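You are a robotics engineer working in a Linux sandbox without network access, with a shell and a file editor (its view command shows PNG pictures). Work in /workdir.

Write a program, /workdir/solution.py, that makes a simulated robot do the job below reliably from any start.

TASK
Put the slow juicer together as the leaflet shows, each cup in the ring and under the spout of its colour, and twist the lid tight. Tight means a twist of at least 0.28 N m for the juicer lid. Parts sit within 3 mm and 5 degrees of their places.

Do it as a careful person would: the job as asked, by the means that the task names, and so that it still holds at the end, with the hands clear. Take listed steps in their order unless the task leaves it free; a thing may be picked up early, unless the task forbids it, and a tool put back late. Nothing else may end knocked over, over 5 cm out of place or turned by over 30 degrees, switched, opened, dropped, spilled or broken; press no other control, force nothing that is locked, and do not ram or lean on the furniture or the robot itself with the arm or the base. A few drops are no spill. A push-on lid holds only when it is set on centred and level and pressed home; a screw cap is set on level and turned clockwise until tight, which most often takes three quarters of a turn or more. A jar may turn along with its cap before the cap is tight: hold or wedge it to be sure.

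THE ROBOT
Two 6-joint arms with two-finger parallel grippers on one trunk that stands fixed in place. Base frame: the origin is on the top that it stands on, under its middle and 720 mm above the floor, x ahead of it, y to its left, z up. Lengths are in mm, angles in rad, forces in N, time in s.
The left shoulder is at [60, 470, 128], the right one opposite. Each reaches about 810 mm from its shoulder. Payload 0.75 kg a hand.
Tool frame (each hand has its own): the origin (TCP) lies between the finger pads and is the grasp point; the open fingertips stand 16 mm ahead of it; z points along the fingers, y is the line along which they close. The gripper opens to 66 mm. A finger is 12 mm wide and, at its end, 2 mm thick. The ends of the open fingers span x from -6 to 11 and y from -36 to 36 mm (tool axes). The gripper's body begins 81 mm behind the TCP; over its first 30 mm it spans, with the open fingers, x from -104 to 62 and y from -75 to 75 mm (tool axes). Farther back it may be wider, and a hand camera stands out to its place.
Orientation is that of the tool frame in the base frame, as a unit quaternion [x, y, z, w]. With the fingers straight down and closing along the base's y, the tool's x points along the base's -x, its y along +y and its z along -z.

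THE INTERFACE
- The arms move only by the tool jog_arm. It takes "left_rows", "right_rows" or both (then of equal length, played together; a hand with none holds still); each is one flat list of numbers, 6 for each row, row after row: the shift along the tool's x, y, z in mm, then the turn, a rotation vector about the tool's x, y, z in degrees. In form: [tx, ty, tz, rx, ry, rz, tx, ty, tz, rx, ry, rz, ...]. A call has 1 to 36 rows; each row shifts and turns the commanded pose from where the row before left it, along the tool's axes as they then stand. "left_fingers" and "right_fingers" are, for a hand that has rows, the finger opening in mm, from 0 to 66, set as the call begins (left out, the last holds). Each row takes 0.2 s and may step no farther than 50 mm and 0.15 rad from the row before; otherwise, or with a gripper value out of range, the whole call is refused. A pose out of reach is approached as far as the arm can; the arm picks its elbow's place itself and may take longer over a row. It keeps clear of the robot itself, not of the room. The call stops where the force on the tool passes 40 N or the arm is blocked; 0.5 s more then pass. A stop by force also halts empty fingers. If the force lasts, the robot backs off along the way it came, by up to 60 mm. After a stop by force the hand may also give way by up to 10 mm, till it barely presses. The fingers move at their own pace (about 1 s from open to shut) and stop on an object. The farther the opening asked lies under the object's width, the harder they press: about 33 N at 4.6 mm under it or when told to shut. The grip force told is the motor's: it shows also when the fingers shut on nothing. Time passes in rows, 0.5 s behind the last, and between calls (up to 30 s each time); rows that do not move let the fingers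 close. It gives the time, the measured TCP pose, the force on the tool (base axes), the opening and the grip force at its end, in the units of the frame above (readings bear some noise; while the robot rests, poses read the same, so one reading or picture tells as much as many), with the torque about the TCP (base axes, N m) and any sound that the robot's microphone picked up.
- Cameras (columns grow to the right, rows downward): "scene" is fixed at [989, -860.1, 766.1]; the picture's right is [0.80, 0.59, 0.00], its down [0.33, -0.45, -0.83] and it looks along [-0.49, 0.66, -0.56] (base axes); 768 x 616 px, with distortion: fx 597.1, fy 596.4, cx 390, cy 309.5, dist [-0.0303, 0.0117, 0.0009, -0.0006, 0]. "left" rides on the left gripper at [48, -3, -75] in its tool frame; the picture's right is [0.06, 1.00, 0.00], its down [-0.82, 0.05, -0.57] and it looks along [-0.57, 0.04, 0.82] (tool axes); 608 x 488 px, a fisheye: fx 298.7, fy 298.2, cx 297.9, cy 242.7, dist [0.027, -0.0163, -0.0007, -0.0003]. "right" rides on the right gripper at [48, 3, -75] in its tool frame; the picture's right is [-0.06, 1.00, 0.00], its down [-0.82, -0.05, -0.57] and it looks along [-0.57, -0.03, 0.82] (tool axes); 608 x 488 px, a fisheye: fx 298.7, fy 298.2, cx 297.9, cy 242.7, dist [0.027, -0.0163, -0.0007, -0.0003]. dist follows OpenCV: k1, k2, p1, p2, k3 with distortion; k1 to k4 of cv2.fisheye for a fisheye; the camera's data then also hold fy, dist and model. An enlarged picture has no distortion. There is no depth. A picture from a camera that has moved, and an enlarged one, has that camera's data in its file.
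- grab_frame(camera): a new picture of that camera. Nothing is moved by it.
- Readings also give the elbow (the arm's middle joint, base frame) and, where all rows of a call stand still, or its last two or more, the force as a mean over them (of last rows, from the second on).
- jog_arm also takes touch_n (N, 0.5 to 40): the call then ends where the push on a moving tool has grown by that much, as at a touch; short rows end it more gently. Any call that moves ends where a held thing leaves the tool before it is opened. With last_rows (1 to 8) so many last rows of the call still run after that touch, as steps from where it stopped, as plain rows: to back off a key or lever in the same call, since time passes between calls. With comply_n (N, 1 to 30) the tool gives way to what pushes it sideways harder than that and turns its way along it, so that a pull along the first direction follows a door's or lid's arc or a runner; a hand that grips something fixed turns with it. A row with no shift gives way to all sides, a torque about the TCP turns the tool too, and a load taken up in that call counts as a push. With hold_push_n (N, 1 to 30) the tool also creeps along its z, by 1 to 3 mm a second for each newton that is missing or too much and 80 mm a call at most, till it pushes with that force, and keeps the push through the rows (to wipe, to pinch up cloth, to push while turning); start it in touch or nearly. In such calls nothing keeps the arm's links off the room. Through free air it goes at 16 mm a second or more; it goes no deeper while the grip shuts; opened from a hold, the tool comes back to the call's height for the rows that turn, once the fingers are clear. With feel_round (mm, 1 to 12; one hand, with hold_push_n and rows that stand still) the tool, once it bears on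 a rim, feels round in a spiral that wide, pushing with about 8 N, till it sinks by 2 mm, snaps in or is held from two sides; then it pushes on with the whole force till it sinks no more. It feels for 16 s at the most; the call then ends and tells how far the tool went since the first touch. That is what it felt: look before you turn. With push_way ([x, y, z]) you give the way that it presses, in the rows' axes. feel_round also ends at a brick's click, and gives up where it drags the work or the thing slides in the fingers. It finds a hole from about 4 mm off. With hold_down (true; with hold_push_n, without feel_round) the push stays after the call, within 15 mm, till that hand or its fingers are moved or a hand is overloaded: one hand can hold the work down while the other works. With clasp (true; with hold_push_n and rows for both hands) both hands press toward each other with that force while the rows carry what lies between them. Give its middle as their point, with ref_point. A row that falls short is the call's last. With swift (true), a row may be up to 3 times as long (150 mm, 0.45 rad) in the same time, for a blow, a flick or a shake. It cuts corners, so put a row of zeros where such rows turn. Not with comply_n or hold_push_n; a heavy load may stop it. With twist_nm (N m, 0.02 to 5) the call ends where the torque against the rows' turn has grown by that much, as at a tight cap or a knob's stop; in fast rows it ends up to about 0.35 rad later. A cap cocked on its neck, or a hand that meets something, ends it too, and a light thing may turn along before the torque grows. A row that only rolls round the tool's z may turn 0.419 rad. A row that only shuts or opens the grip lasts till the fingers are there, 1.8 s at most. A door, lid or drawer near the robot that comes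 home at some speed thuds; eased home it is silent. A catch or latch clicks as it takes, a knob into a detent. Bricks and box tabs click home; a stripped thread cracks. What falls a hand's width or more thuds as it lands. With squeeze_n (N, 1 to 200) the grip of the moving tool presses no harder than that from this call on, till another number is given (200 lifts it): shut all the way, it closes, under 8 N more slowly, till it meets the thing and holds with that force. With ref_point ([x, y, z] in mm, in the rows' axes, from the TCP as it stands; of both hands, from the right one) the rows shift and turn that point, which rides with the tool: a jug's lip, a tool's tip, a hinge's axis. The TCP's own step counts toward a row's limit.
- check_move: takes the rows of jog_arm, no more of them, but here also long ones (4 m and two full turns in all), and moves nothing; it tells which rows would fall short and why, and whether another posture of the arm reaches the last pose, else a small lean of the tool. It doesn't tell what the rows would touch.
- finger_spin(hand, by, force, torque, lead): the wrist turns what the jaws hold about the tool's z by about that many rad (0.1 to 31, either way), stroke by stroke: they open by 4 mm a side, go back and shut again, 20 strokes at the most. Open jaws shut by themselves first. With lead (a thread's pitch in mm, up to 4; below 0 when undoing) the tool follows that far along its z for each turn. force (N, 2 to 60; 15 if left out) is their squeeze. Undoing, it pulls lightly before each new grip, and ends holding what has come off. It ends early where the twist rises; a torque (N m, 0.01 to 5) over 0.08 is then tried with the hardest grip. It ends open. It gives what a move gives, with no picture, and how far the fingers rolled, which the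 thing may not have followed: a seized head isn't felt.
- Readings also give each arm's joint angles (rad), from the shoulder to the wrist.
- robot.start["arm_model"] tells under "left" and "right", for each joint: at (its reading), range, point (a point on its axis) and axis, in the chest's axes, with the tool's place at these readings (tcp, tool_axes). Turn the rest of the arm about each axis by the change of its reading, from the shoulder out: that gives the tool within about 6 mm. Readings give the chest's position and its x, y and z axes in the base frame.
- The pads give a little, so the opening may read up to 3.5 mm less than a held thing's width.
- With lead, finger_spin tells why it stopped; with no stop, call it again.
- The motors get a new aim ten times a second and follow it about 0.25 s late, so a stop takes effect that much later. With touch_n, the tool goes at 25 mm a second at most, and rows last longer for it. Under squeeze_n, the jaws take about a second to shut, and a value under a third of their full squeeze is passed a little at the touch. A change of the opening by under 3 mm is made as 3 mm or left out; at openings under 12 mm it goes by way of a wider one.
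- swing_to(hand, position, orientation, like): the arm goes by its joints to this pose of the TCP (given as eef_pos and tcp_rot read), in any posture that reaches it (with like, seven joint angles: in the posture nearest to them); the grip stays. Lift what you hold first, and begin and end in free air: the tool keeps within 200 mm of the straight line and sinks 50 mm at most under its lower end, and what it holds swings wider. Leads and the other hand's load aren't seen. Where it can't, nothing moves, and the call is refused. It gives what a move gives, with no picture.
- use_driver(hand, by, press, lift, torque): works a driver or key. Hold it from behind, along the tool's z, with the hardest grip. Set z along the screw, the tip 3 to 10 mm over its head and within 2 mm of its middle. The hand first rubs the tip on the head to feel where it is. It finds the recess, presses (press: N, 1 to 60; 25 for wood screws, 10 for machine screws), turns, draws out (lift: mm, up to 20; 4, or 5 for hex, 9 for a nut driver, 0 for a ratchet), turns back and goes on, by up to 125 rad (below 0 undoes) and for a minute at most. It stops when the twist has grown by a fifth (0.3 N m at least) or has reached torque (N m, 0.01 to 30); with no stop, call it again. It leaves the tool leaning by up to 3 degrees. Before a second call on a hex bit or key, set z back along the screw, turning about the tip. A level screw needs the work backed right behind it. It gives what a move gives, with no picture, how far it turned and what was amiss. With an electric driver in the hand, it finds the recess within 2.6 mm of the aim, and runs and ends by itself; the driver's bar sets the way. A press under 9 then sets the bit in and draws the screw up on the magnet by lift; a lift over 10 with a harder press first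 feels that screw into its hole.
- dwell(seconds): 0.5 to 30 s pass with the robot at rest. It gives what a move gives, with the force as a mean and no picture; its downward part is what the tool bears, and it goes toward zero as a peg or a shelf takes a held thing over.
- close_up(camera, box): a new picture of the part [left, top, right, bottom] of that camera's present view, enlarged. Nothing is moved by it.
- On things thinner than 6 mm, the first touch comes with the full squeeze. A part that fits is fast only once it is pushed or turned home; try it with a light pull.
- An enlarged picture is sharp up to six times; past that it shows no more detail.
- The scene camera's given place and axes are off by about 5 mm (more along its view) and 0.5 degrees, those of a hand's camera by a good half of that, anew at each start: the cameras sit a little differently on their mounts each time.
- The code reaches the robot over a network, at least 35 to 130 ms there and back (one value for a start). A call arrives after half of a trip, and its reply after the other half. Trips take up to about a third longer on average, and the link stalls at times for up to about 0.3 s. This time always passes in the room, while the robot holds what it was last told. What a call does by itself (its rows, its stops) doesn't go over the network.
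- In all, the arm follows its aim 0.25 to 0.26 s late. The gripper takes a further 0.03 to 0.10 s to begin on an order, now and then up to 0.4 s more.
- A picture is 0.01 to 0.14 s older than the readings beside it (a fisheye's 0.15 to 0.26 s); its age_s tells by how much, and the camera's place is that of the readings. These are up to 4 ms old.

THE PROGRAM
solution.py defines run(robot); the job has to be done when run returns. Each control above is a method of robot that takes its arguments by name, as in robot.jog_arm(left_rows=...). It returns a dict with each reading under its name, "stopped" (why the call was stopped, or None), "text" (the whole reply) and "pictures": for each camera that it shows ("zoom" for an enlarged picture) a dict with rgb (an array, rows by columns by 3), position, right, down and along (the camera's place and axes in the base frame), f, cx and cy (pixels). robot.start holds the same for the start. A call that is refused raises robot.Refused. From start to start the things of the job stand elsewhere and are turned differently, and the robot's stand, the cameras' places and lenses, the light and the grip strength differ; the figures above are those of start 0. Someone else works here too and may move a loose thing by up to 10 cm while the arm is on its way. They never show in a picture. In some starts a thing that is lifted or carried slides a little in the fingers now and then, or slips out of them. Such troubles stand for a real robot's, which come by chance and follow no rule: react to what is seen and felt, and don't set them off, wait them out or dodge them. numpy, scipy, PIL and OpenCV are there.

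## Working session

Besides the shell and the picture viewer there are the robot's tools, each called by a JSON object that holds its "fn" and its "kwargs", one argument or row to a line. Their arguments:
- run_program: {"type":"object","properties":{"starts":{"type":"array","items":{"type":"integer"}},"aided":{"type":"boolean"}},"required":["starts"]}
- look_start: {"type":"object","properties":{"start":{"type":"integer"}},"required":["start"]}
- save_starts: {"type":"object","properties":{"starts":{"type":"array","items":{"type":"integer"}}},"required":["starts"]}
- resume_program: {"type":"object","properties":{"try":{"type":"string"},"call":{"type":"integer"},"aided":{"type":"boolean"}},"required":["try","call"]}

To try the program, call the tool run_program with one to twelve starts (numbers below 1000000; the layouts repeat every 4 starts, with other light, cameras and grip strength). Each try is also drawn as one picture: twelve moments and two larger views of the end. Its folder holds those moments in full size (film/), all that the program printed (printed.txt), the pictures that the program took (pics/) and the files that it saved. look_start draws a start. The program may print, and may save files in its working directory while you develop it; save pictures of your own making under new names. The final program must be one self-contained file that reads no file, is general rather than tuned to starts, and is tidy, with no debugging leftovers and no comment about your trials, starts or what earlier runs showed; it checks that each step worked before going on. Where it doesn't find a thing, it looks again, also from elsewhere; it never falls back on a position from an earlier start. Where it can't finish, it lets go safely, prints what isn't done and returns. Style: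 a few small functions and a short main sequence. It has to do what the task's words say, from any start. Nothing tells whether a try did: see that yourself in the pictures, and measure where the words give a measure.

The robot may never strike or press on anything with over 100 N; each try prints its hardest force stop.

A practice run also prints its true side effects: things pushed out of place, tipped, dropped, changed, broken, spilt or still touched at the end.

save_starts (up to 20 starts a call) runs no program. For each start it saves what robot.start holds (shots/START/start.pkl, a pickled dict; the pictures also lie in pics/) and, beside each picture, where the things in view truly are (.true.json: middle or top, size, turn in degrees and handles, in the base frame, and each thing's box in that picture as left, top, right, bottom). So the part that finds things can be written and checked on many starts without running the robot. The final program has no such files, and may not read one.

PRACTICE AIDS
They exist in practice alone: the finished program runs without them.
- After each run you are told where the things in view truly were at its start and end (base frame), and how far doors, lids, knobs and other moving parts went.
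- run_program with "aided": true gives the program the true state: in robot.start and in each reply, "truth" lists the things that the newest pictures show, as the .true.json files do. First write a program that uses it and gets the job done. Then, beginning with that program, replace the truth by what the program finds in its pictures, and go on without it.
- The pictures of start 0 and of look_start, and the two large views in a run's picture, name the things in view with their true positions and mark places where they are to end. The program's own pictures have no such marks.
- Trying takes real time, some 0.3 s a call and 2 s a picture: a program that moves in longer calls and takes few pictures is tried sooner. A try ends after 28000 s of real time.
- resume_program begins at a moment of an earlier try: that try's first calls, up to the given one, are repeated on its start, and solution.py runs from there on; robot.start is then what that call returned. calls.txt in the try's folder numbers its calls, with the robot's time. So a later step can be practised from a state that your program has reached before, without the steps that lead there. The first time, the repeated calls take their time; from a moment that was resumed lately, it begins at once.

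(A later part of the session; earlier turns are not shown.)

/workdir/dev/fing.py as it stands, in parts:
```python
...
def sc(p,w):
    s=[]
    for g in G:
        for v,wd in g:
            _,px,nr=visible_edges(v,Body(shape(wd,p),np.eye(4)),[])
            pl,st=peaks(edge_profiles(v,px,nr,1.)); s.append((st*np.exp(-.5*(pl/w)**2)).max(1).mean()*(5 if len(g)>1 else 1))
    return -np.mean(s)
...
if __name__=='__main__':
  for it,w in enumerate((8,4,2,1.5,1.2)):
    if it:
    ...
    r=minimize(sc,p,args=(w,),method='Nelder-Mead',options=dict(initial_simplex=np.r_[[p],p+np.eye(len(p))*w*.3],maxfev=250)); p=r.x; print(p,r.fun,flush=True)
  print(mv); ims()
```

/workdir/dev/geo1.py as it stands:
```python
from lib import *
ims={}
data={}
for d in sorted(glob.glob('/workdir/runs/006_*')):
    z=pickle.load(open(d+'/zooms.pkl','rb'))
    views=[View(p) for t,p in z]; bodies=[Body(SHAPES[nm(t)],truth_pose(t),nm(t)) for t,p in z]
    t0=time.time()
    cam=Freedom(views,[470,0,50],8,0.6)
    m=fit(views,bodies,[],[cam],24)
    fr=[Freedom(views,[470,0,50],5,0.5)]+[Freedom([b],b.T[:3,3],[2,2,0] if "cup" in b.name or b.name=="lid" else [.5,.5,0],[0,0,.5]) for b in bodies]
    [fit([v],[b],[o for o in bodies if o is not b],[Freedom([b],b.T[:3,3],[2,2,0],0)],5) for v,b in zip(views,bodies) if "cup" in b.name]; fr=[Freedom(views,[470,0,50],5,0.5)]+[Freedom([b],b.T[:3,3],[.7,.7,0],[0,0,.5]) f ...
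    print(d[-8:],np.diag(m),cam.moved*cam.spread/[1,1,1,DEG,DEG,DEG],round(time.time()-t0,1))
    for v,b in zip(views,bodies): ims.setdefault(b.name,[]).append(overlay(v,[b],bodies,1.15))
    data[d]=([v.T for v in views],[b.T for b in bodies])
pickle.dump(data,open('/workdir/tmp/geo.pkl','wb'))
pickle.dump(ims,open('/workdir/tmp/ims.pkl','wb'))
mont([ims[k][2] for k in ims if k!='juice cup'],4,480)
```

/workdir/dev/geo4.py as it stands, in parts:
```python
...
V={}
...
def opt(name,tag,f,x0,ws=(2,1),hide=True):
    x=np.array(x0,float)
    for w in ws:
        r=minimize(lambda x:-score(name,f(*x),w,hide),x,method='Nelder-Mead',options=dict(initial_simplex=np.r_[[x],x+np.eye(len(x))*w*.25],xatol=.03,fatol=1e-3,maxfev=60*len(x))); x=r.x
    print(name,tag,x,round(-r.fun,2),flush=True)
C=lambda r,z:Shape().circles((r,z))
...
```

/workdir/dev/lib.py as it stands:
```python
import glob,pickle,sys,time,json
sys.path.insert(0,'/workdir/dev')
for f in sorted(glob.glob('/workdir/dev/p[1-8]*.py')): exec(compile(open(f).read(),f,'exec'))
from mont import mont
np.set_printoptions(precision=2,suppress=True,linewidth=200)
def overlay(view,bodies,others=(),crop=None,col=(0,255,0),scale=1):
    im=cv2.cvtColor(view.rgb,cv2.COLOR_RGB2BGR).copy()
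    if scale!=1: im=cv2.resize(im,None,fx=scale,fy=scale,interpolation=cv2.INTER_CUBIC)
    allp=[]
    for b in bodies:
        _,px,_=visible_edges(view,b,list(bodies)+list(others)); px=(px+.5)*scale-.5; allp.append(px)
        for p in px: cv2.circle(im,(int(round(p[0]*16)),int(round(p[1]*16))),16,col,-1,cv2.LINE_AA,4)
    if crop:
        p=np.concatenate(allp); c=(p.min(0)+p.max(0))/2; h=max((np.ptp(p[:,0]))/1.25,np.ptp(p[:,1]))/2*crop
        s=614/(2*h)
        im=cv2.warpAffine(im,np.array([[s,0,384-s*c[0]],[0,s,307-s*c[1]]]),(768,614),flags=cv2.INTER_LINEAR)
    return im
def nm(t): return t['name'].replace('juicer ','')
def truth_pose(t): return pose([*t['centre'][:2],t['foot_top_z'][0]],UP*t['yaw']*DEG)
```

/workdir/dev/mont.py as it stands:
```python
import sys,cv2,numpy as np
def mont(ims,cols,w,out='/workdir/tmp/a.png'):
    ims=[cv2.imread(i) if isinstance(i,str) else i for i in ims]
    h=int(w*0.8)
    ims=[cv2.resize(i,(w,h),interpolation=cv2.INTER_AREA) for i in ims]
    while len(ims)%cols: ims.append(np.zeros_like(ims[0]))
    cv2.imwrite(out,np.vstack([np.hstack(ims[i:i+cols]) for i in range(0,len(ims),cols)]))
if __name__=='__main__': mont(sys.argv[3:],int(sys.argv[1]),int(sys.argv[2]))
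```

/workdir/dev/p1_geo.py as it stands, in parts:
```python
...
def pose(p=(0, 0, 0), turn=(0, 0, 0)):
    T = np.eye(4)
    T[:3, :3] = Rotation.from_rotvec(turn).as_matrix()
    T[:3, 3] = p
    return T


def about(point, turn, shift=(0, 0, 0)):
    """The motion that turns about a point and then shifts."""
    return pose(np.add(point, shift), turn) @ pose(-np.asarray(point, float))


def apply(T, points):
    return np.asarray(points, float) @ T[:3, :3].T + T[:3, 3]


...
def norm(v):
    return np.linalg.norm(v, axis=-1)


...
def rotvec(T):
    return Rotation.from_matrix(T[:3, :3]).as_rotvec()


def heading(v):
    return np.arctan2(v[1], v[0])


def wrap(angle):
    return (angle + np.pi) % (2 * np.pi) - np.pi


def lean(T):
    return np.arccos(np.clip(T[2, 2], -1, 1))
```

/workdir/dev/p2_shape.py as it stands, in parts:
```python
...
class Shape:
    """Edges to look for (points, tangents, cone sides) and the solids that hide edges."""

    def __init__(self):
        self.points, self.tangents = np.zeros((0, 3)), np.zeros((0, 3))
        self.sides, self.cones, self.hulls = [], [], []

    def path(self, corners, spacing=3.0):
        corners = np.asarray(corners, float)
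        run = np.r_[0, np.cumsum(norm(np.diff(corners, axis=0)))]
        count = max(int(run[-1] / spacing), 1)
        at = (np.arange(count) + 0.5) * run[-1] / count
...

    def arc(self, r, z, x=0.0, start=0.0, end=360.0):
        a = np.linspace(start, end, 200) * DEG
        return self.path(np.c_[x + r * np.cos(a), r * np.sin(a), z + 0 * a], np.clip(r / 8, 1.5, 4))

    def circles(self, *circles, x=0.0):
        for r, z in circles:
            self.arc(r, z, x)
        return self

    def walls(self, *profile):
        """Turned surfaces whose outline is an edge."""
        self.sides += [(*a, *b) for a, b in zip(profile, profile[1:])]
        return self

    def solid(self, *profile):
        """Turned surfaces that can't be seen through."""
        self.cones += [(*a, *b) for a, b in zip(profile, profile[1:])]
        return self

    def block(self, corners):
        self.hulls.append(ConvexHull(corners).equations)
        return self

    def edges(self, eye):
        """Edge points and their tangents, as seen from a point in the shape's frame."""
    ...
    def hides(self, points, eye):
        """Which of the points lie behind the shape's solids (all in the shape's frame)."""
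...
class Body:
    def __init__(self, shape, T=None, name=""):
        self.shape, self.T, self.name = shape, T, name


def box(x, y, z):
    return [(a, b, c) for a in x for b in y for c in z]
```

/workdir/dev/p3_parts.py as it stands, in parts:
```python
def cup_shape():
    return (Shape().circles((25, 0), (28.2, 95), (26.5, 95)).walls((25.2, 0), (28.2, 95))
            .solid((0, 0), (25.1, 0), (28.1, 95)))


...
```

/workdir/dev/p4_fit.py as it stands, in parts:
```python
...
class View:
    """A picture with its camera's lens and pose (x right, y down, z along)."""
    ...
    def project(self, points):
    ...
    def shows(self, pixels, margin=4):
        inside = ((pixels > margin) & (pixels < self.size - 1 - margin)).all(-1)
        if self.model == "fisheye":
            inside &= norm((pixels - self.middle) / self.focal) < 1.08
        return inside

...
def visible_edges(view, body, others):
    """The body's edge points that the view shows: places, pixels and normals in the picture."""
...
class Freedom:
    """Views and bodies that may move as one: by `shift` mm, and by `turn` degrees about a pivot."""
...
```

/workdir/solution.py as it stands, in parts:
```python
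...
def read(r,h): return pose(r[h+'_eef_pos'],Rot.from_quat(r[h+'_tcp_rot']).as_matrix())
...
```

View /workdir/tmp/a.png

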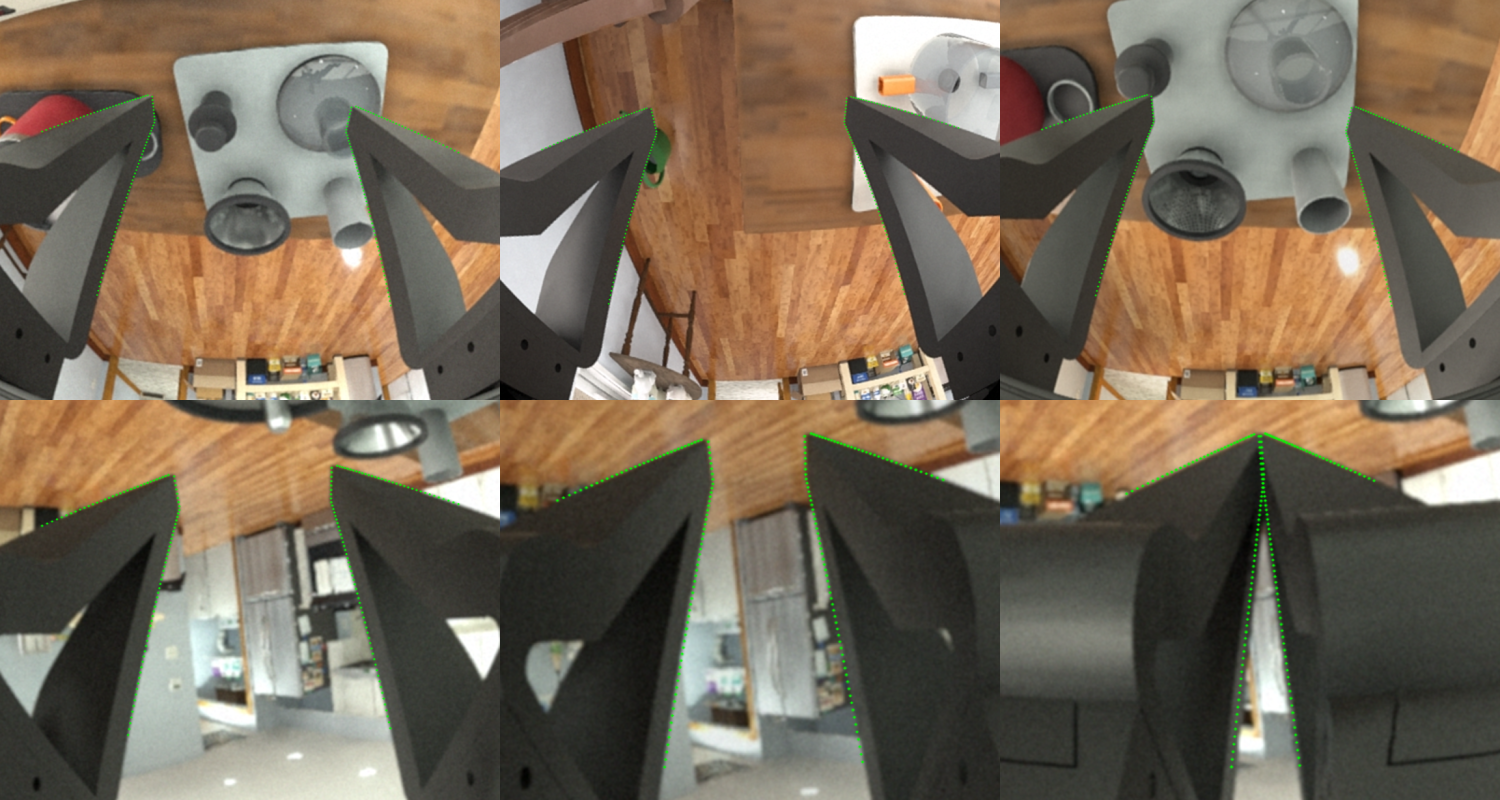

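```bash
cd /workdir/dev; cat > geo5.py <<'E'
from geo4 import *
out=[]
for v,b in V['cup']:
    a=np.arange(0,360,.6)*DEG; r=np.arange(22,33,.1)
    A,R=np.meshgrid(a,r)
    px=v.project(apply(b.T,np.stack([R*np.cos(A),R*np.sin(A),95+0*A],-1))).astype(np.float32)
    im=cv2.remap(v.rgb[...,::-1].copy(),px,None,1); im[[45,62],::10]=(0,255,0); out.append(im)
out=out[:12]
cv2.imwrite('/workdir/tmp/a.png',np.hstack([np.vstack(out[0::2]),np.vstack(out[1::2])]))
E
python3 geo5.py
```

```text
(no output)
```

View /workdir/tmp/a.png

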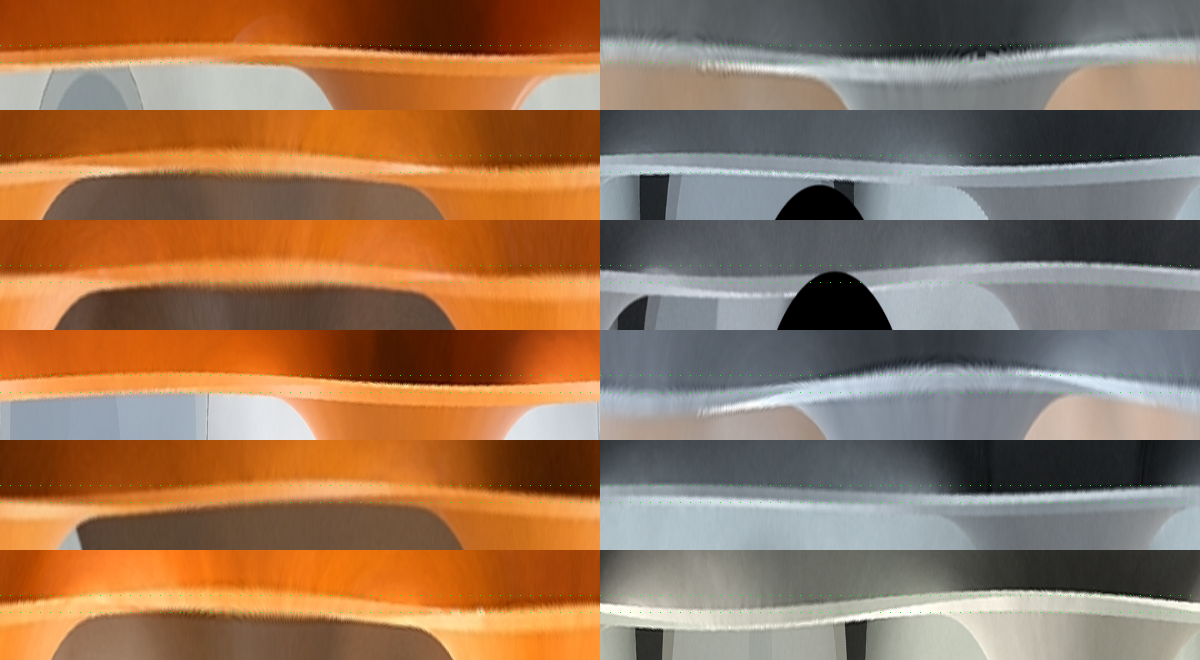

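```bash
cd /workdir/dev; sed -i 's/(28.2, 95), (26.5, 95)).walls((25.2, 0), (28.2, 95))/(29, 95), (27.2, 95)).walls((25.2, 0), (29, 95))/; s/(25.1, 0), (28.1, 95)/(25, 0), (28.9, 95)/' p3_parts.py
sed -i 's/ for v,b in zip(views,bodies) if "cup" in b.name\]/ for v,b in zip(views,bodies) if b.name!="motor"]/' geo1.py
python3 geo1.py | cut -c1-60; cat > geo5.py <<'E'
from geo4 import *
opt('cup','rim',lambda a,b,z:Shape().circles((a,z),(b,z)),(29,27.2,95),ws=(1,.7),hide=False)
W=lambda z0,z1:(lambda a,b:Shape().walls((a,z0),(b,z1)))
opt('cup','wall',W(0,95),(25.2,29),hide=False)
opt('cup','foot',lambda r:C(r,0),(25,))
opt('lid','foot',lambda z:C(66.4,z),(0.5,))
for n,cs in {'auger':[(9,82),(36.25,58.25),(9,61.4)],'motor':[(66.2, 11.5), (67.8, 124), (68.5, 111.8)]}.items():
    for c in cs: opt(n,c,C,c)
opt('motor','collar',lambda a,b,z:Shape().arc(a,z,0,13,167).arc(a,z,0,193,347).arc(b,z,0,13,167).arc(b,z,0,193,347),(63.2,67.7,133.5))
opt('motor','rings',lambda a,b,z,x:Shape().circles((a,z),(b,z),x=x).circles((a,z),(b,z),x=-x),(31,27.4,17,108),ws=(1.5,1))
E
python3 geo5.py
sed -i 's/^p=np.array.*/p=np.array([9.13,-0.72,-0.18,1.07,17.15,16.56,-17.3,2.5])/; s/enumerate((8,4,2,1.5,1.2))/enumerate((2,1.5,1.2,1.2),1)/; s/(5 if len(g)>1 else 1)/(10 if len(g)>1 else 1)/; s/  print(mv); ims()/  print(mv[-1])/' fing.py; python3 fing.py
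```

```text
_start10 [0.88 0.78 0.96 0.86 0.97 0.89 0.88 0.87] [ -7.5   
_start13 [0.93 0.72 0.73 0.83 0.88 0.94 0.79 0.85] [10.3   5
_start15 [0.9  0.72 0.75 0.85 0.92 0.93 0.7  0.84] [ 0.48  5
_start16 [0.93 0.81 0.93 0.84 0.94 0.85 0.8  0.91] [-5.55  1
_start17 [0.89 0.69 0.65 0.81 0.92 0.91 0.73 0.87] [-3.7  -2
6_start4 [0.93 0.79 0.69 0.83 0.88 0.93 0.77 0.85] [2.5  1.1
6_start5 [0.89 0.67 0.82 0.92 0.94 0.89 0.89 0.88] [-10.56  
6_start9 [0.91 0.65 0.87 0.88 0.91 0.76 0.9  0.83] [-1.9   6
cup rim [28.97 26.9  95.03] 0.65
cup wall [25.62 28.94] 0.59
cup foot [24.42] 0.49
lid foot [0.89] 0.38
auger (9, 82) [ 8.91 81.98] 0.69
auger (36.25, 58.25) [36.24 58.27] 0.67
auger (9, 61.4) [ 8.94 61.27] 0.68
motor (66.2, 11.5) [66.03 11.01] 0.79
motor (67.8, 124) [ 67.77 124.13] 0.58
motor (68.5, 111.8) [ 68.48 111.81] 0.75
motor collar [ 63.36  67.73 133.72] 0.76
motor rings [ 31.08  27.48  17.07 108.14] 0.88
[65.9, 40.1, 19.9, 0.0]
mean [-0.94 -0.25  1.35 -0.    0.16 -0.01  0.78] sd [2.93 1.55 3.05 0.14 0.08 0.18 0.05]
[  9.7    0.03  -0.32   1.23  17.66  16.16 -19.61   4.78] -1.3866040041517282
mean [ 0.06 -0.3   0.22 -0.02  0.06 -0.02  0.98] sd [3.   1.49 3.33 0.13 0.11 0.17 0.01]
[  9.38  -0.21  -0.27   1.38  17.44  16.49 -19.42   4.81] -1.3099559359279729
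mean [ 0.19 -0.3  -0.09 -0.01 -0.09 -0.02  0.98] sd [3.01 1.49 3.33 0.13 0.11 0.17 0.02]
[  9.04  -0.5   -0.26   1.76  17.12  16.84 -19.47   4.82] -1.2219725754832613
mean [ 0.09 -0.3  -0.19 -0.01 -0.15 -0.02  0.97] sd [3.01 1.48 3.33 0.13 0.11 0.17 0.02]
[  8.89  -0.7   -0.21   1.79  17.03  16.94 -19.33   4.75] -1.2212083690630269
[-1.17  1.72 -3.68  0.09 -0.24 -0.18  0.98]
```

```bash
cd /workdir/dev
python3 - <<'E'
import re
s=open('p2_shape.py').read()
s=s.replace('''        self.sides, self.cones, self.hulls = [], [], []
''','''        self.sides, self.cones, self.hulls = [], [], []
        self.orange, self.grey = np.zeros((0, 3)), np.zeros((0, 3))
''')
s=s.replace('''    def arc(self, r, z, x=0.0, start=0.0, end=360.0):
        a = np.linspace(start, end, 200) * DEG
        return self.path(np.c_[x + r * np.cos(a), r * np.sin(a), z + 0 * a], np.clip(r / 8, 1.5, 4))

    def circles(self, *circles, x=0.0):
        for r, z in circles:
            self.arc(r, z, x)
        return self
''','''    def circles(self, *circles, x=0.0, span=(0, 360)):
        for r, z in circles:
            self.path(ring(r, z, x, 200, span), np.clip(r / 8, 1.5, 4))
        return self
''')
s=s.replace('''def box(x, y, z):
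    return [(a, b, c) for a in x for b in y for c in z]
''','''def box(x, y, z):
    return np.array([(a, b, c) for a in x for b in y for c in z], float)


def ring(r, z, x=0.0, count=24, span=(0, 360)):
    a = np.linspace(*span, count) * DEG
    return np.c_[x + r * np.cos(a), r * np.sin(a), z + 0 * a]
''')
s=s.replace('''    def __init__(self):
        self.points,''','''    def __init__(self, radius=0.0, height=0.0, handed=False):
        self.radius, self.height, self.handed = radius, height, handed
        self.points,''')
s=s.replace('''and the solids that hide edges."""''','''and the solids that hide edges.

    A shape is `handed` if its turn about z matters; `orange` and `grey` are spots of those colours."""''')
open('p2_shape.py','w').write(s)
E
cat > p3_parts.py <<'E'
RING_X = 108.0          # the orange ring and spout lie along -x, the grey ones along +x
BOARD_Z = 8.0


def cup_shape(colour):
    shape = (Shape(29, 95).circles((24.6, 0), (29, 95), (26.9, 95)).walls((25.6, 1), (29, 95))
             .solid((0, 0), (24.6, 0), (25.5, 1), (28.9, 95)))
    setattr(shape, colour, np.r_[ring(26.5, 25), ring(27.5, 50), ring(28.5, 75), ring(26, 85)])
    return shape


def drum_shape():
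    shape = (Shape(62, 85, handed=True)
             .circles((60.5, 0), (61.9, 85), (58.9, 85), (14.8, 14), (10.4, 14), (16.2, 4.4))
             .walls((61.9, 3), (61.9, 85)).solid((16, 4), (16, 11), (14.6, 14), (10.4, 14)))
    for way in (1, -1):
        shape.block(box((62 * way, 103 * way), (-9.6, 9.6), (4, 18)))
        shape.path(box([103 * way], (-7.4, 7.4), (6.2, 15.8))[[0, 1, 3, 2, 0]], 2)
        for _, y, z in box([0], (-9.8, 9.8), (4, 18)):
            shape.path(box((62 * way, 103 * way), [y], [z]), 2)
    shape.grey = box(range(68, 100, 5), (-4, 4), [19])
    shape.orange = shape.grey * [-1, 1, 1]
    return shape


def strainer_shape():
    return (Shape(58, 75).circles((58, 75), (51, 75), (58, 66), (51, 66), (29.6, 0), (30, 8))
            .walls((30.5, 9), (52.3, 66))
            .solid((17, 0), (29.6, 0), (30, 8), (52.2, 66), (58, 66), (58, 75), (51, 75), (51, 66)))


def auger_shape():
    return (Shape(40, 83).circles((9, 82), (9, 61.3), (36.2, 58.3)).walls((9, 61.3), (9, 82))
            .solid((0, 0), (18, 0), (36.2, 58.3), (9, 61.3), (9, 82), (0, 82)))


def lid_shape():
    return (Shape(66.5, 86)
            .circles((66.4, 0.9), (66.4, 12.9), (24.5, 85.6), (20.6, 85.6), (24.5, 30.9))
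            .walls((24.5, 31), (24.5, 85)).walls((66.4, 1), (66.4, 12))
            .solid((66.3, 0.9), (66.3, 12.9)))


def pusher_shape():
    return (Shape(27, 84).circles((19.4, 0.7), (27, 53.6), (26.8, 57.6), (15.5, 83.3), (15.9, 73.1))
            .walls((19.6, 2), (19.6, 53)).walls((11, 60), (11, 72)).walls((16, 74), (16, 82))
            .solid((0, 0), (19.4, 0.7), (19.5, 53.6), (27, 53.6), (26.8, 57.6), (11, 58), (11, 73.1),
                   (15.9, 73.1), (15.5, 83.3), (0, 83.3)))


def motor_shape():
    shape = (Shape(69, 134, handed=True).circles((66.1, 11.2), (68.5, 111.8), (67.8, 124.1))
             .walls((66.2, 12), (68.4, 111)).walls((6.8, 126), (6.8, 168))
             .solid((66, 11.2), (68.3, 111.8), (67.7, 124), (0, 124)))
    for span in ((11.5, 168.5), (191.5, 348.5)):
        shape.circles((63.35, 133.7), (67.75, 133.7), span=span)
    for x in (-RING_X, RING_X):
        shape.circles((31.1, 17.1), (27.5, 17.1), x=x)
    corner = ring(50, 11.3, 92, 7, (0, 90)) + [0, 19, 0]
    half = np.r_[corner, corner[::-1] * [-1, 1, 1]]
    shape.path(np.r_[half, half * [-1, -1, 1], half[:1]], 5)
    shape.orange, shape.grey = ring(29.3, 17, -RING_X), ring(29.3, 17, RING_X)
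    return shape


def finger_edges(width):
    """The fingers' outline as their own camera sees it (tool frame)."""
    shape, y = Shape(), width / 2
    for side in ([1, 1, 1], [1, -1, 1]):
        shape.path(np.array([(9.1, y - 0.25, 16), (-0.5, y - 0.25, 16), (-19.4, y + 4.8, -40)]) * side, 1.2)
        shape.path(np.array([(9.1, y + 1.4, 16), (17.2, y + 16.7, -22)]) * side, 1.2)
    return shape


def gripper_blocks(width):
    """Corners of convex blocks that make up a gripper (tool frame): two fingers, body, wrist."""
    y = width / 2
    finger = np.r_[box((-2, 10), (y, y + 2), [16]), box((-15, 18), (y + 2, y + 18), [-22]),
                   box((-26, 24), (y + 4, y + 38), [-48]), box((-30, 28), (y + 4, y + 42), [-81])]
    return [finger, finger * [1, -1, 1], box((-30, 35), (-75, 75), (-111, -81)),
            box((-104, -30), (-25, 25), (-125, -81)), box((-35, 35), (-40, 40), (-230, -111))]


SHAPES = {"motor": motor_shape(), "strainer": strainer_shape(), "lid": lid_shape(),
          "drum": drum_shape(), "juice cup": cup_shape("orange"), "pulp cup": cup_shape("grey"),
          "pusher": pusher_shape(), "auger": auger_shape()}


E
cat > p5_find.py <<'E'
# ---------------------------------------------------------------- searching a picture for a part

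def edge_maps(view, blur):
    """Edge strength across each of 8 directions, less what all directions have in common."""
    tone = cv2.GaussianBlur(np.log(view.rgb.astype(np.float32) + 40), (0, 0), blur)
    du, dv = (cv2.Sobel(tone, -1, *order) * blur / 4 for order in ((1, 0), (0, 1)))
    rises = [norm(du * np.cos(a) + dv * np.sin(a)) for a in np.arange(8, dtype="f") * np.pi / 8]
    maps = [np.maximum(rise - rises[k - 4], 0) for k, rise in enumerate(rises)]
    maps = [m / (m + 0.08) for m in maps]
    return np.array([cv2.dilate(m, np.ones((2 * round(blur) + 1,) * 2)) -
                     cv2.GaussianBlur(m, (0, 0), 6 * blur) for m in maps])


def lookup(view, table, points, *lead):
    """The entries of a picture-shaped table at the points' pixels; 0 outside the picture."""
    pixels = view.project(points)
    u, v = np.moveaxis(np.clip(np.rint(pixels), 0, view.size - 1).astype(int), -1, 0)
    return table[(*lead, v, u)] * view.shows(pixels, 1)


def colour_score(view, body, shifts, others=()):
    """How well the body's orange and grey spots agree with the picture (-1 to 1), per shift."""
    red, blue = view.rgb[..., 0].astype(float), view.rgb[..., 2].astype(float)
    warmth = np.clip(((red - blue) / (red + blue + 20) - 0.22) * 5, -1, 1)
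    spots = apply(body.T, np.r_[body.shape.orange, body.shape.grey])
    signs = np.r_[np.ones(len(body.shape.orange)), -np.ones(len(body.shape.grey))]
    for other in [body, *others]:
        back = inv(other.T)
        signs *= ~other.shape.hides(apply(back, spots), apply(back, view.T[:3, 3]))
    return lookup(view, warmth, spots + shifts[:, None]) @ signs / max(abs(signs).sum(), 1)


def scores(view, maps, body, shifts):
    """How well the body's edges match the picture when it is shifted by each of the shifts."""
    points, _, normals = visible_edges(view, body, [body])
    if len(points) < 20:
        return np.zeros(len(shifts))
    some = slice(None, None, len(points) // 150 + 1)
    bins = np.rint(np.arctan2(normals[some, 1], normals[some, 0]) * 8 / np.pi).astype(int) % 8
    return lookup(view, maps, points[some] + shifts[:, None], bins).mean(1)


def candidates(view, name, area, z, count):
    """The likeliest upright poses of a part with its foot at height z in ((x0, x1), (y0, y1))."""
    shape = SHAPES[name]
    middle = np.r_[np.mean(area, axis=1), z]
    pixel = norm(middle - view.T[:3, 3]) / view.focal[0]
    maps = edge_maps(view, max(0.7, 1.1 / pixel))
    tile = box(np.arange(-39, 40, 3), np.arange(-39, 40, 3), [0])
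    fine = box(np.arange(-3, 4, 1.5), np.arange(-3, 4, 1.5), [0])
    centres = box(*(np.arange(low + 39, high + 40, 81) for low, high in area), [z])
    places = (centres[:, None] + tile).reshape(-1, 3)
    rough = np.concatenate([scores(view, maps, Body(shape, pose(c)), tile) for c in centres])
    found = []
    for _ in range(3 * count):
        place = places[rough.argmax()]
        rough[norm(places - place) < 12] = -1
        options = []
        for yaw in np.arange(0, 360, 5 if shape.handed else 360) * DEG:
            body = Body(shape, pose(place, yaw * UP))
            score = scores(view, maps, body, fine)
            options.append((score.max(), pose(place + fine[score.argmax()], yaw * UP)))
        score, T = max(options, key=lambda option: option[0])
        tints = [(colour_score(view, Body(shape, turned), np.zeros((1, 3)))[0], turned)
                 for turned in (T, T @ pose(turn=np.pi * UP))]
        tint, T = max(tints, key=lambda option: option[0])
        found.append((score + 0.1 * tint, T))
    return [T for _, T in sorted(found, key=lambda option: -option[0])[:count]]


E
cat > t_find.py <<'E'
from lib import *
for s in range(20):
    st=pickle.load(open(f'/workdir/shots/{s}/start.pkl','rb')); tr={nm(t):t for t in json.load(open(f'/workdir/shots/{s}/pics/000_scene.true.json'))['things']}
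    v=View(st['pictures']['scene']); t0=time.time(); o=[]
    for n in SHAPES:
        c=candidates(v,n,((250,730),(-640,640)),0 if n=='motor' else 8,4)
        T=truth_pose(tr[n]); d=[norm(x[:2,3]-T[:2,3]) for x in c]; k=int(np.argmin(d))
        o.append(f"{n[:5]} {k if d[k]<32 else 'X'}/{d[k]:.0f}"+(f"/{rotvec(c[k]@inv(T))[2]/DEG:.0f}" if SHAPES[n].handed else ''))
    print(s,' | '.join(o),round(time.time()-t0,1),flush=True)
E
python3 t_find.py
```

```text
0 motor 0/14/1 | strai 2/16 | lid 2/19 | drum 0/14/0 | juice 0/10 | pulp  1/17 | pushe 1/16 | auger 0/12 10.3
1 motor 1/4/-1 | strai 1/4 | lid 2/7 | drum 0/3/3 | juice 0/6 | pulp  1/6 | pushe 1/4 | auger 0/3 9.4
2 motor 1/6/-1 | strai 0/5 | lid 0/5 | drum 1/6/2 | juice 0/9 | pulp  0/4 | pushe 0/3 | auger 0/6 9.7
3 motor 1/5/-3 | strai 0/16 | lid 1/14 | drum 0/10/0 | juice 0/11 | pulp  2/16 | pushe 3/5 | auger 0/12 9.4
4 motor 0/5/1 | strai 0/4 | lid 0/0 | drum 2/3/5 | juice 0/9 | pulp  0/3 | pushe 0/1 | auger 0/11 10.2
5 motor 0/9/-1 | strai 1/12 | lid 1/11 | drum 0/12/-2 | juice 0/7 | pulp  0/13 | pushe 0/15 | auger 0/11 8.9
6 motor 0/9/-1 | strai 3/3 | lid 2/5 | drum 0/10/2 | juice 0/9 | pulp  1/8 | pushe 1/9 | auger 0/7 8.5
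7 motor 2/8/-18 | strai 0/8 | lid 0/11 | drum 0/11/0 | juice 0/10 | pulp  0/6 | pushe 0/9 | auger 0/8 8.4
8 motor 0/8/1 | strai 3/12 | lid 1/9 | drum 0/8/-0 | juice 0/8 | pulp  0/17 | pushe 1/7 | auger 0/9 8.6
9 motor 0/8/-1 | strai 1/4 | lid 1/6 | drum 0/7/-2 | juice 0/5 | pulp  0/6 | pushe 0/7 | auger 0/3 9.1
10 motor 1/2/-1 | strai 0/2 | lid 2/5 | drum 0/8/2 | juice 0/8 | pulp  1/5 | pushe 1/4 | auger 0/4 9.1
11 motor 0/4/2 | strai 1/4 | lid 0/2 | drum 0/3/0 | juice 0/4 | pulp  0/0 | pushe 0/2 | auger 0/3 8.8
12 motor 1/10/1 | strai 3/6 | lid 0/17 | drum 0/12/0 | juice 0/12 | pulp  0/18 | pushe 2/6 | auger 0/11 8.9
13 motor 3/4/-1 | strai 3/2 | lid 0/13 | drum 2/8/-2 | juice 0/7 | pulp  0/10 | pushe 0/9 | auger 0/12 9.8
14 motor 0/4/-1 | strai 2/3 | lid 0/7 | drum 0/3/2 | juice 0/3 | pulp  1/4 | pushe 0/3 | auger 0/3 9.4
15 motor 1/5/2 | strai 0/8 | lid 0/7 | drum 0/19/0 | juice 2/17 | pulp  0/10 | pushe 0/9 | auger 0/23 10.3
16 motor 3/4/-164 | strai 1/7 | lid 2/4 | drum 0/9/0 | juice 0/7 | pulp  0/7 | pushe 1/5 | auger 0/6 9.4
17 motor 0/3/-1 | strai 0/1 | lid 0/3 | drum 0/4/-2 | juice 0/6 | pulp  0/3 | pushe 0/3 | auger 0/3 9.8
18 motor 1/4/-1 | strai 0/5 | lid 0/6 | drum 1/9/-3 | juice 2/3 | pulp  0/6 | pushe 0/5 | auger 1/6 9.3
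19 motor 0/8/-3 | strai 3/5 | lid 3/4 | drum 0/7/0 | juice 0/5 | pulp  0/9 | pushe 0/10 | auger 0/5 9.8
```

```bash
cd /workdir/dev; df -h /workdir | tail -1; cat > p6_arm.py <<'E'
# ---------------------------------------------------------------- arms

class Trouble(Exception):
    """A step did not work out."""


def tool_pose(point, azimuth, tilt):
    """Fingers closing level, leaning by `tilt` from straight down towards `azimuth`."""
    return pose(point, azimuth * UP) @ pose(turn=(0, np.pi - tilt, 0))


def raised(T, height):
    return pose(height * UP) @ T


def eased(count):
    share = np.arange(1, count + 1) / count
    return 0.5 * share + 0.25 * (1 - np.cos(np.pi * share))


def steps_needed(a, b, pace):
    """Rows for a move from pose a to b at about `pace` mm, or a fifth as many degrees, per row."""
    return max(norm(b[:3, 3] - a[:3, 3]), norm(rotvec(inv(a) @ b)) / DEG * 5) / pace


def straight(a, b, pace):
    turn, shift = rotvec(b @ inv(a)), b[:3, 3] - a[:3, 3]
    return [about(a[:3, 3], s * turn, s * shift) @ a for s in eased(int(steps_needed(a, b, pace)) + 1)]


class Arm:
    """One arm.  `aim` is the commanded pose, `read` the pose that the motors tell, and `tool` the
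    true pose as far as the pictures have shown it."""

    def __init__(self, robot, side):
        self.robot, self.side = robot, side
        model = robot.start["arm_model"][side]
        shoulder, elbow, wrist = np.array(model["point"])[[1, 3, 5]]
        self.shoulder = shoulder + robot.start["chest position"]
        self.upper, self.fore = norm(elbow - shoulder), norm(wrist - elbow)
        self.hand = norm(model["tcp"] - wrist)
        self.crook = np.arccos((elbow - shoulder)[2] / self.upper) - model["at"][1]
        self.limits = np.delete(model["range"], 2, axis=0)
        self.error, self.held, self.in_hand = np.eye(4), None, None
        self.take(robot.start)
        self.aim = self.read.copy()
        self.camera = inv(self.read) @ View(robot.start["pictures"][side]).T

    def take(self, reply):
        turn = Rotation.from_quat(reply[self.side + "_tcp_rot"]).as_rotvec()
        self.read = pose(reply[self.side + "_eef_pos"], turn)
        self.width = reply[self.side + "_width"]
        self.force = np.array(reply[self.side + "_contact_force"])
        self.torque = np.array(reply[self.side + "_ft_torque"])
        if self.held:
            self.held.T = self.tool @ self.in_hand

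    @property
    def tool(self):
        return self.read @ self.error

    def forward(self, q):
        waist = Rotation.from_rotvec(q[0] * UP)
        fore = waist * Rotation.from_rotvec((0, q[1] + q[2], 0))
        hand = fore * Rotation.from_euler("ZYZ", q[3:])
        upper = waist * Rotation.from_rotvec((0, q[1] + self.crook, 0))
        reach = upper.apply(self.upper * UP) + fore.apply(self.fore * UP) + hand.apply(self.hand * UP)
        return pose(self.shoulder + reach, hand.as_rotvec())

    def joints(self, T, like=np.zeros(6)):
        """Joint angles for a tool pose, with the wrist as near as can be to those of `like`."""
        wrist = T[:3, 3] - self.hand * T[:3, 2] - self.shoulder
        span = min(norm(wrist), self.upper + self.fore - 0.01)
        rise, bend = (np.arccos(np.clip((a * a + span * span - b * b) / (2 * a * span), -1, 1))
                      for a, b in ((self.upper, self.fore), (self.fore, self.upper)))
        line = np.arctan2(norm(wrist[:2]), wrist[2])
        q = [heading(wrist), line - rise - self.crook, rise + bend + self.crook]
        R = Rotation.from_euler("ZY", (q[0], line + bend)).as_matrix().T @ T[:3, :3]
        hand = np.array([heading(R[:, 2]), lean(R), np.arctan2(R[2, 1], -R[2, 0])])
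        options = [np.r_[q, hand], np.r_[q, wrap(hand * [1, -1, 1] + [np.pi, 0, np.pi])]]
        return min(options, key=lambda option: abs(option - like)[3:].sum())

    def strain(self, T):
        """How awkward a tool pose is: 0 if easy, 1 or more at the edge of the reach."""
        q = self.joints(T)
        span = norm(T[:3, 3] - self.hand * T[:3, 2] - self.shoulder)
        stretch = (span - self.upper - self.fore + 65) / 50
        margin = np.minimum(q - self.limits[:, 0], self.limits[:, 1] - q).min()
        return max(0, stretch) ** 2 + max(0, 1.3 - margin / 0.3) ** 2 + max(0, 1 - abs(q[4]) / 0.4) ** 2

    def play(self, aims, fingers=None, **options):
        """Run through commanded poses; returns why the arm stopped early, or None."""
        if fingers is not None:
            options[self.side + "_fingers"] = float(fingers)
        for first in range(0, len(aims), 36):
            rows = []
            for aim in aims[first:first + 36]:
                step, self.aim = inv(self.aim) @ aim, aim
                rows += [*step[:3, 3], *rotvec(step) / DEG]
            options[self.side + "_rows"] = [round(float(value), 4) for value in rows]
            reply = self.robot.jog_arm(**options)
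            self.take(reply)
            if reply["stopped"]:
                self.aim = self.read.copy()
                return reply["stopped"]
        return None

    def aim_for(self, goal):
        """The command that takes the tool to a true pose, if the arm's errors stay as they are."""
        return goal @ inv(self.tool) @ self.aim

    def shift(self, shift, pace=20, **options):
        return self.play(straight(self.aim, pose(shift) @ self.aim, pace), **options)

    def grip(self, width, **options):
        return self.play([self.aim], width, **options)

    def sweep(self, a, b, pace):
        """Commanded poses from a to b with all joints turning evenly."""
        first = self.joints(a)
        turn = self.joints(b, first) - first
        coarse = [self.forward(first + s * turn) for s in np.linspace(0, 1, 9)]
        count = 8 * max(steps_needed(p, q, pace) for p, q in zip(coarse, coarse[1:]))
        return [self.forward(first + s * turn) for s in eased(int(count) + 1)[:-1]] + [b]

    def arrive(self, goal, slack=1.0):
        """Come to a true pose from a little above, with every joint's play taken up the way it
        turns on a descent.  Friction then leaves the same error each time, so it can be aimed off."""
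        aim = self.aim_for(goal)
        q = self.joints(aim)
        down = self.joints(raised(aim, -10), q) - q
        way = np.where(abs(down) > 0.003, np.sign(down), 1)
        back = self.forward(q - down * slack - way * PLAY * slack)
        return self.play(straight(self.aim, back, 20) + [back] + straight(back, aim, 7))


PLAY = np.array([0.02, 0.02, 0.02, 0.03, 0.03, 0.03])


E
cat > p7_world.py <<'E'
# ---------------------------------------------------------------- keeping track of the room

WORK_AREA = ((250, 730), (-640, 640))
GOOD_MATCH = 0.5


def outline(body):
    """Points that enclose a part."""
    return apply(body.T, np.r_[body.shape.points, ring(body.shape.radius, 0)])


class World:
    """The arms, the parts and the scene camera, in one frame that the pictures keep true."""

    def __init__(self, robot):
        self.robot, self.parts = robot, {}
        self.arms = [Arm(robot, side) for side in ("left", "right")]
        self.scene = View(robot.start["pictures"]["scene"])

    def picture(self, camera):
        return self.robot.grab_frame(camera=camera)["pictures"][camera]

    def zoom(self, points, margin=10):
        """An enlarged scene picture of the points and `margin` mm round them."""
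        scene = self.scene
        pixels = scene.project(points)
        low, high = pixels.min(0), pixels.max(0)
        spare = margin * scene.focal[0] / norm(points.mean(0) - scene.T[:3, 3])
        half = scene.size * np.clip((((high - low) / 2 + spare) / scene.size).max(), 1 / 12, 0.499)
        middle = np.clip((low + high) / 2, half, scene.size - half)
        corners = [int(value) for value in (*(middle - half), *(middle + half))]
        reply = self.robot.close_up(camera="scene", box=corners)
        return View(reply["pictures"]["zoom"], scene.T @ inv(scene.told))

    def grippers(self):
        shapes = [Shape() for _ in self.arms]
        for shape, arm in zip(shapes, self.arms):
            for corners in gripper_blocks(arm.width):
                shape.block(corners)
        return [Body(shape, arm.tool) for shape, arm in zip(shapes, self.arms)]

    def besides(self, *bodies):
        """Everything that may hide the bodies."""
        return [part for part in self.parts.values() if part not in bodies] + self.grippers()

    def confirm(self, name, T):
        """Fit a part near an upright pose in an enlarged picture; returns match, body and view."""
        body = Body(SHAPES[name], T, name)
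        view = self.zoom(outline(body))
        others = self.besides(self.parts.get(name))
        free = Freedom([body], T[:3, 3], (5, 5, 6), (0, 0, 3 * body.shape.handed))
        match = np.nan_to_num(fit([view], [body], others, [free], 12)[0, 0])
        wrong_colour = colour_score(view, body, np.zeros((1, 3)), others)[0] < -0.1
        return 0 if wrong_colour else match, body, view

    def search_for(self, name, view, area, z):
        """The part and its enlarged picture, from the best place in the area that bears it out."""
        best = (GOOD_MATCH, None, None)
        for T in candidates(view, name, area, z, 6):
            if all(norm((T - other.T)[:2, 3]) > SHAPES[name].radius + other.shape.radius - 15
                   for other in self.parts.values() if other.name != name):
                best = max(best, self.confirm(name, T), key=lambda option: option[0])
            if best[0] > 0.65:
                break
        return best[1:]

    def survey(self):
        """Find all parts; their known sizes and heights then set the scene camera right."""
        self.scene, views, floors = View(self.picture("scene")), [], []
        for name in SHAPES:
            floors.append(0 if name == "motor" else BOARD_Z)
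            self.parts[name], view = self.search_for(name, self.scene, WORK_AREA, floors[-1])
            if view is None:
                raise Trouble(f"the {name} was not found")
            views.append(view)
        parts = list(self.parts.values())
        rise = np.median([floor - part.T[2, 3] for floor, part in zip(floors, parts)])
        for thing in [self.scene, *views, *parts]:
            thing.T = raised(thing.T, rise)
        for floor, part in zip(floors, parts):
            ray = part.T[:3, 3] - self.scene.T[:3, 3]
            part.T = pose(ray * (floor - part.T[2, 3]) / ray[2]) @ part.T
        freedoms = [Freedom([part], part.T[:3, 3], (3, 3, 0), (0, 0, part.shape.handed))
                    for part in parts]
        freedoms.append(Freedom([self.scene, *views, *parts], parts[0].T[:3, 3], 0, 0))
        freedoms.append(Freedom([self.scene, *views], self.scene.T[:3, 3], 5, 0.5))
        fit(views, parts, self.grippers(), freedoms, 2)

    def calibrate(self, arm):
        """Learn where the hand's camera sits, from the open fingers in its picture."""
        view = View(self.picture(arm.side))
        fingers = Body(finger_edges(arm.width), view.T @ inv(arm.camera))
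        free = Freedom([view], view.T[:3, 3], 3.5, 0.2)
        match = fit([view], [fingers], [], [free], 14)[0, 0]
        note("mount", arm.side, match, free.moved * free.spread)  #DBG
        if match > 0.7:
            arm.camera = inv(fingers.T) @ view.T


E
cat > dbg.py <<'E'
# ---- development only
import pickle, time
np.set_printoptions(precision=2,suppress=True,linewidth=220)
_LOG=[None]; _REC=[]; _ROB=[None]
def note(*a):
    if _LOG[0] is None: _LOG[0]=open('log.txt','w')
    r=_ROB[0]
    print(f"[{r.n if r else 0}|{r.t if r else 0:.0f}s]",*[f"{x:.2f}" if isinstance(x,(float,np.floating)) else x for x in a],file=_LOG[0],flush=True)
class Spy:
    def __init__(s,r): s.r=r; s.start=r.start; s.Refused=r.Refused; s.n=0; s.t=0; s.truth={}; s.keep('start',{},r.start)
    def keep(s,k,a,o):
        s.t=o.get('time_s',s.t)
        for t in o.get('truth') or []: s.truth[t['name'].replace('juicer ','')]=t
        _REC.append((k,a,{x:({c:{y:z for y,z in p.items() if y!='rgb'} for c,p in v.items()} if x=='pictures' else v) for x,v in o.items()}))
    def __getattr__(s,k):
        def f(**a):
            o=getattr(s.r,k)(**a); s.n+=1; s.keep(k,a,o)
            if o.get('stopped'): note('STOPPED',o['stopped'])
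            extra=[l for l in o['text'].split('\n') if not l.startswith(('left_','right_','chest','time_s','left joints','right joints','taken','truth')) and 'times; it has' not in l]
            if extra: note('TEXT',extra)
            return o
        return f
_run=run
def run(robot):
    _ROB[0]=Spy(robot)
    try: _run(_ROB[0])
    finally: pickle.dump(_REC,open('rec.pkl','wb'))
E
cat > build.sh <<'E'
#!/bin/bash
# build.sh MAIN [final]
cd /workdir/dev
if [ "$2" = final ]; then cat p[1-8]*.py $1 | grep -v '#DBG' > ../solution.py; else cat p[1-8]*.py $1 dbg.py > ../solution.py; fi
python3 -m py_compile ../solution.py && wc -l ../solution.py
E
chmod +x build.sh
cat > x1.py <<'E'
def run(robot):
    w=World(robot)
    for arm in w.arms:
        arm.play(arm.sweep(arm.aim,tool_pose(arm.shoulder+[250,0,200],0,10*DEG),30)); w.calibrate(arm)
    w.survey()
    note({n:np.r_[p.T[:3,3],heading(p.T[:3,0])/DEG] for n,p in w.parts.items()})
    data=[]
    M=w.parts['motor'].T[:3,3]
    for arm in w.arms:
        park=arm.aim
        def snap(tag):
            p=w.picture(arm.side); data.append((tag,arm.side,p,arm.read.copy(),arm.aim.copy(),arm.force,arm.torque))
        snap('park')
        names=('pulp cup','lid','strainer','pusher') if arm.side=='left' else ('juice cup','drum','auger')
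        for n,t,da in zip(names,(35,50,45,70),(0,25,-20,0)):
            p=w.parts[n].T[:3,3]+170*UP
            arm.play(arm.sweep(arm.aim,tool_pose(p,heading(p-arm.shoulder)+da*DEG,t*DEG),30)); snap(n)
        for z,t,da in ((270,55,30),(270,55,-30),(330,65,0),(230,45,0)):
            p=M+z*UP
            arm.play(straight(arm.aim,raised(arm.aim,max(0,260-arm.aim[2,3])),30))
            G=tool_pose(p,heading(p-arm.shoulder)+da*DEG,t*DEG)
            arm.play(arm.sweep(arm.aim,G,30)); snap(f'motor{z},{t},{da}')
        for slack in (1,0.6):
          for d in ([0,0,0],[0,0,0],[0,0,0],[2,0,0],[2,-2,0],[0,0,0]):
            arm.arrive(pose(d)@G,slack); snap(f'arrive{slack}{d}')
            note(arm.side,slack,d,'read err',arm.read[:3,3]-G[:3,3]-d,rotvec(arm.read@inv(G))/DEG,'lag',arm.joints(arm.aim)*1e3-1e3*arm.joints(arm.read))
          a=arm.read.copy()
          for k in range(3):
            arm.shift(-10*UP,5); snap(f'down{k}'); note('down',arm.read[:3,3]-a[:3,3],rotvec(arm.read@inv(a))/DEG)
          arm.shift(30*UP)
        arm.shift(40*UP); arm.play(arm.sweep(arm.aim,park,30))
    pickle.dump((data,{n:p.T for n,p in w.parts.items()},[a.camera for a in w.arms],w.scene.T),open('data.pkl','wb'))
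E
./build.sh x1.py; python3 - <<'E'
from lib import *
class R: start=pickle.load(open('/workdir/shots/1/start.pkl','rb'))
for s in('left','right'):
    a=Arm(R,s); q=a.joints(a.read); print(q,R.start[s+'_joint angles'],abs(a.forward(q)-a.read).max(),a.crook)
E
```

```text
/dev/vda        252G  1.8G   80G   3% /
802 ../solution.py
[-0.86  0.02  1.3   0.    1.84 -0.86] [0.857, 0.019, 0.0, 1.3, 0.0, 1.841, 0.855] 8.526512829121202e-14 0.19594731134204152
[-0.45  0.04  1.45 -0.    1.68 -0.44] [-0.447, 0.037, 0.0, 1.452, -0.002, 1.681, -0.443] 1.1368683772161603e-13 0.19579351614589008
```

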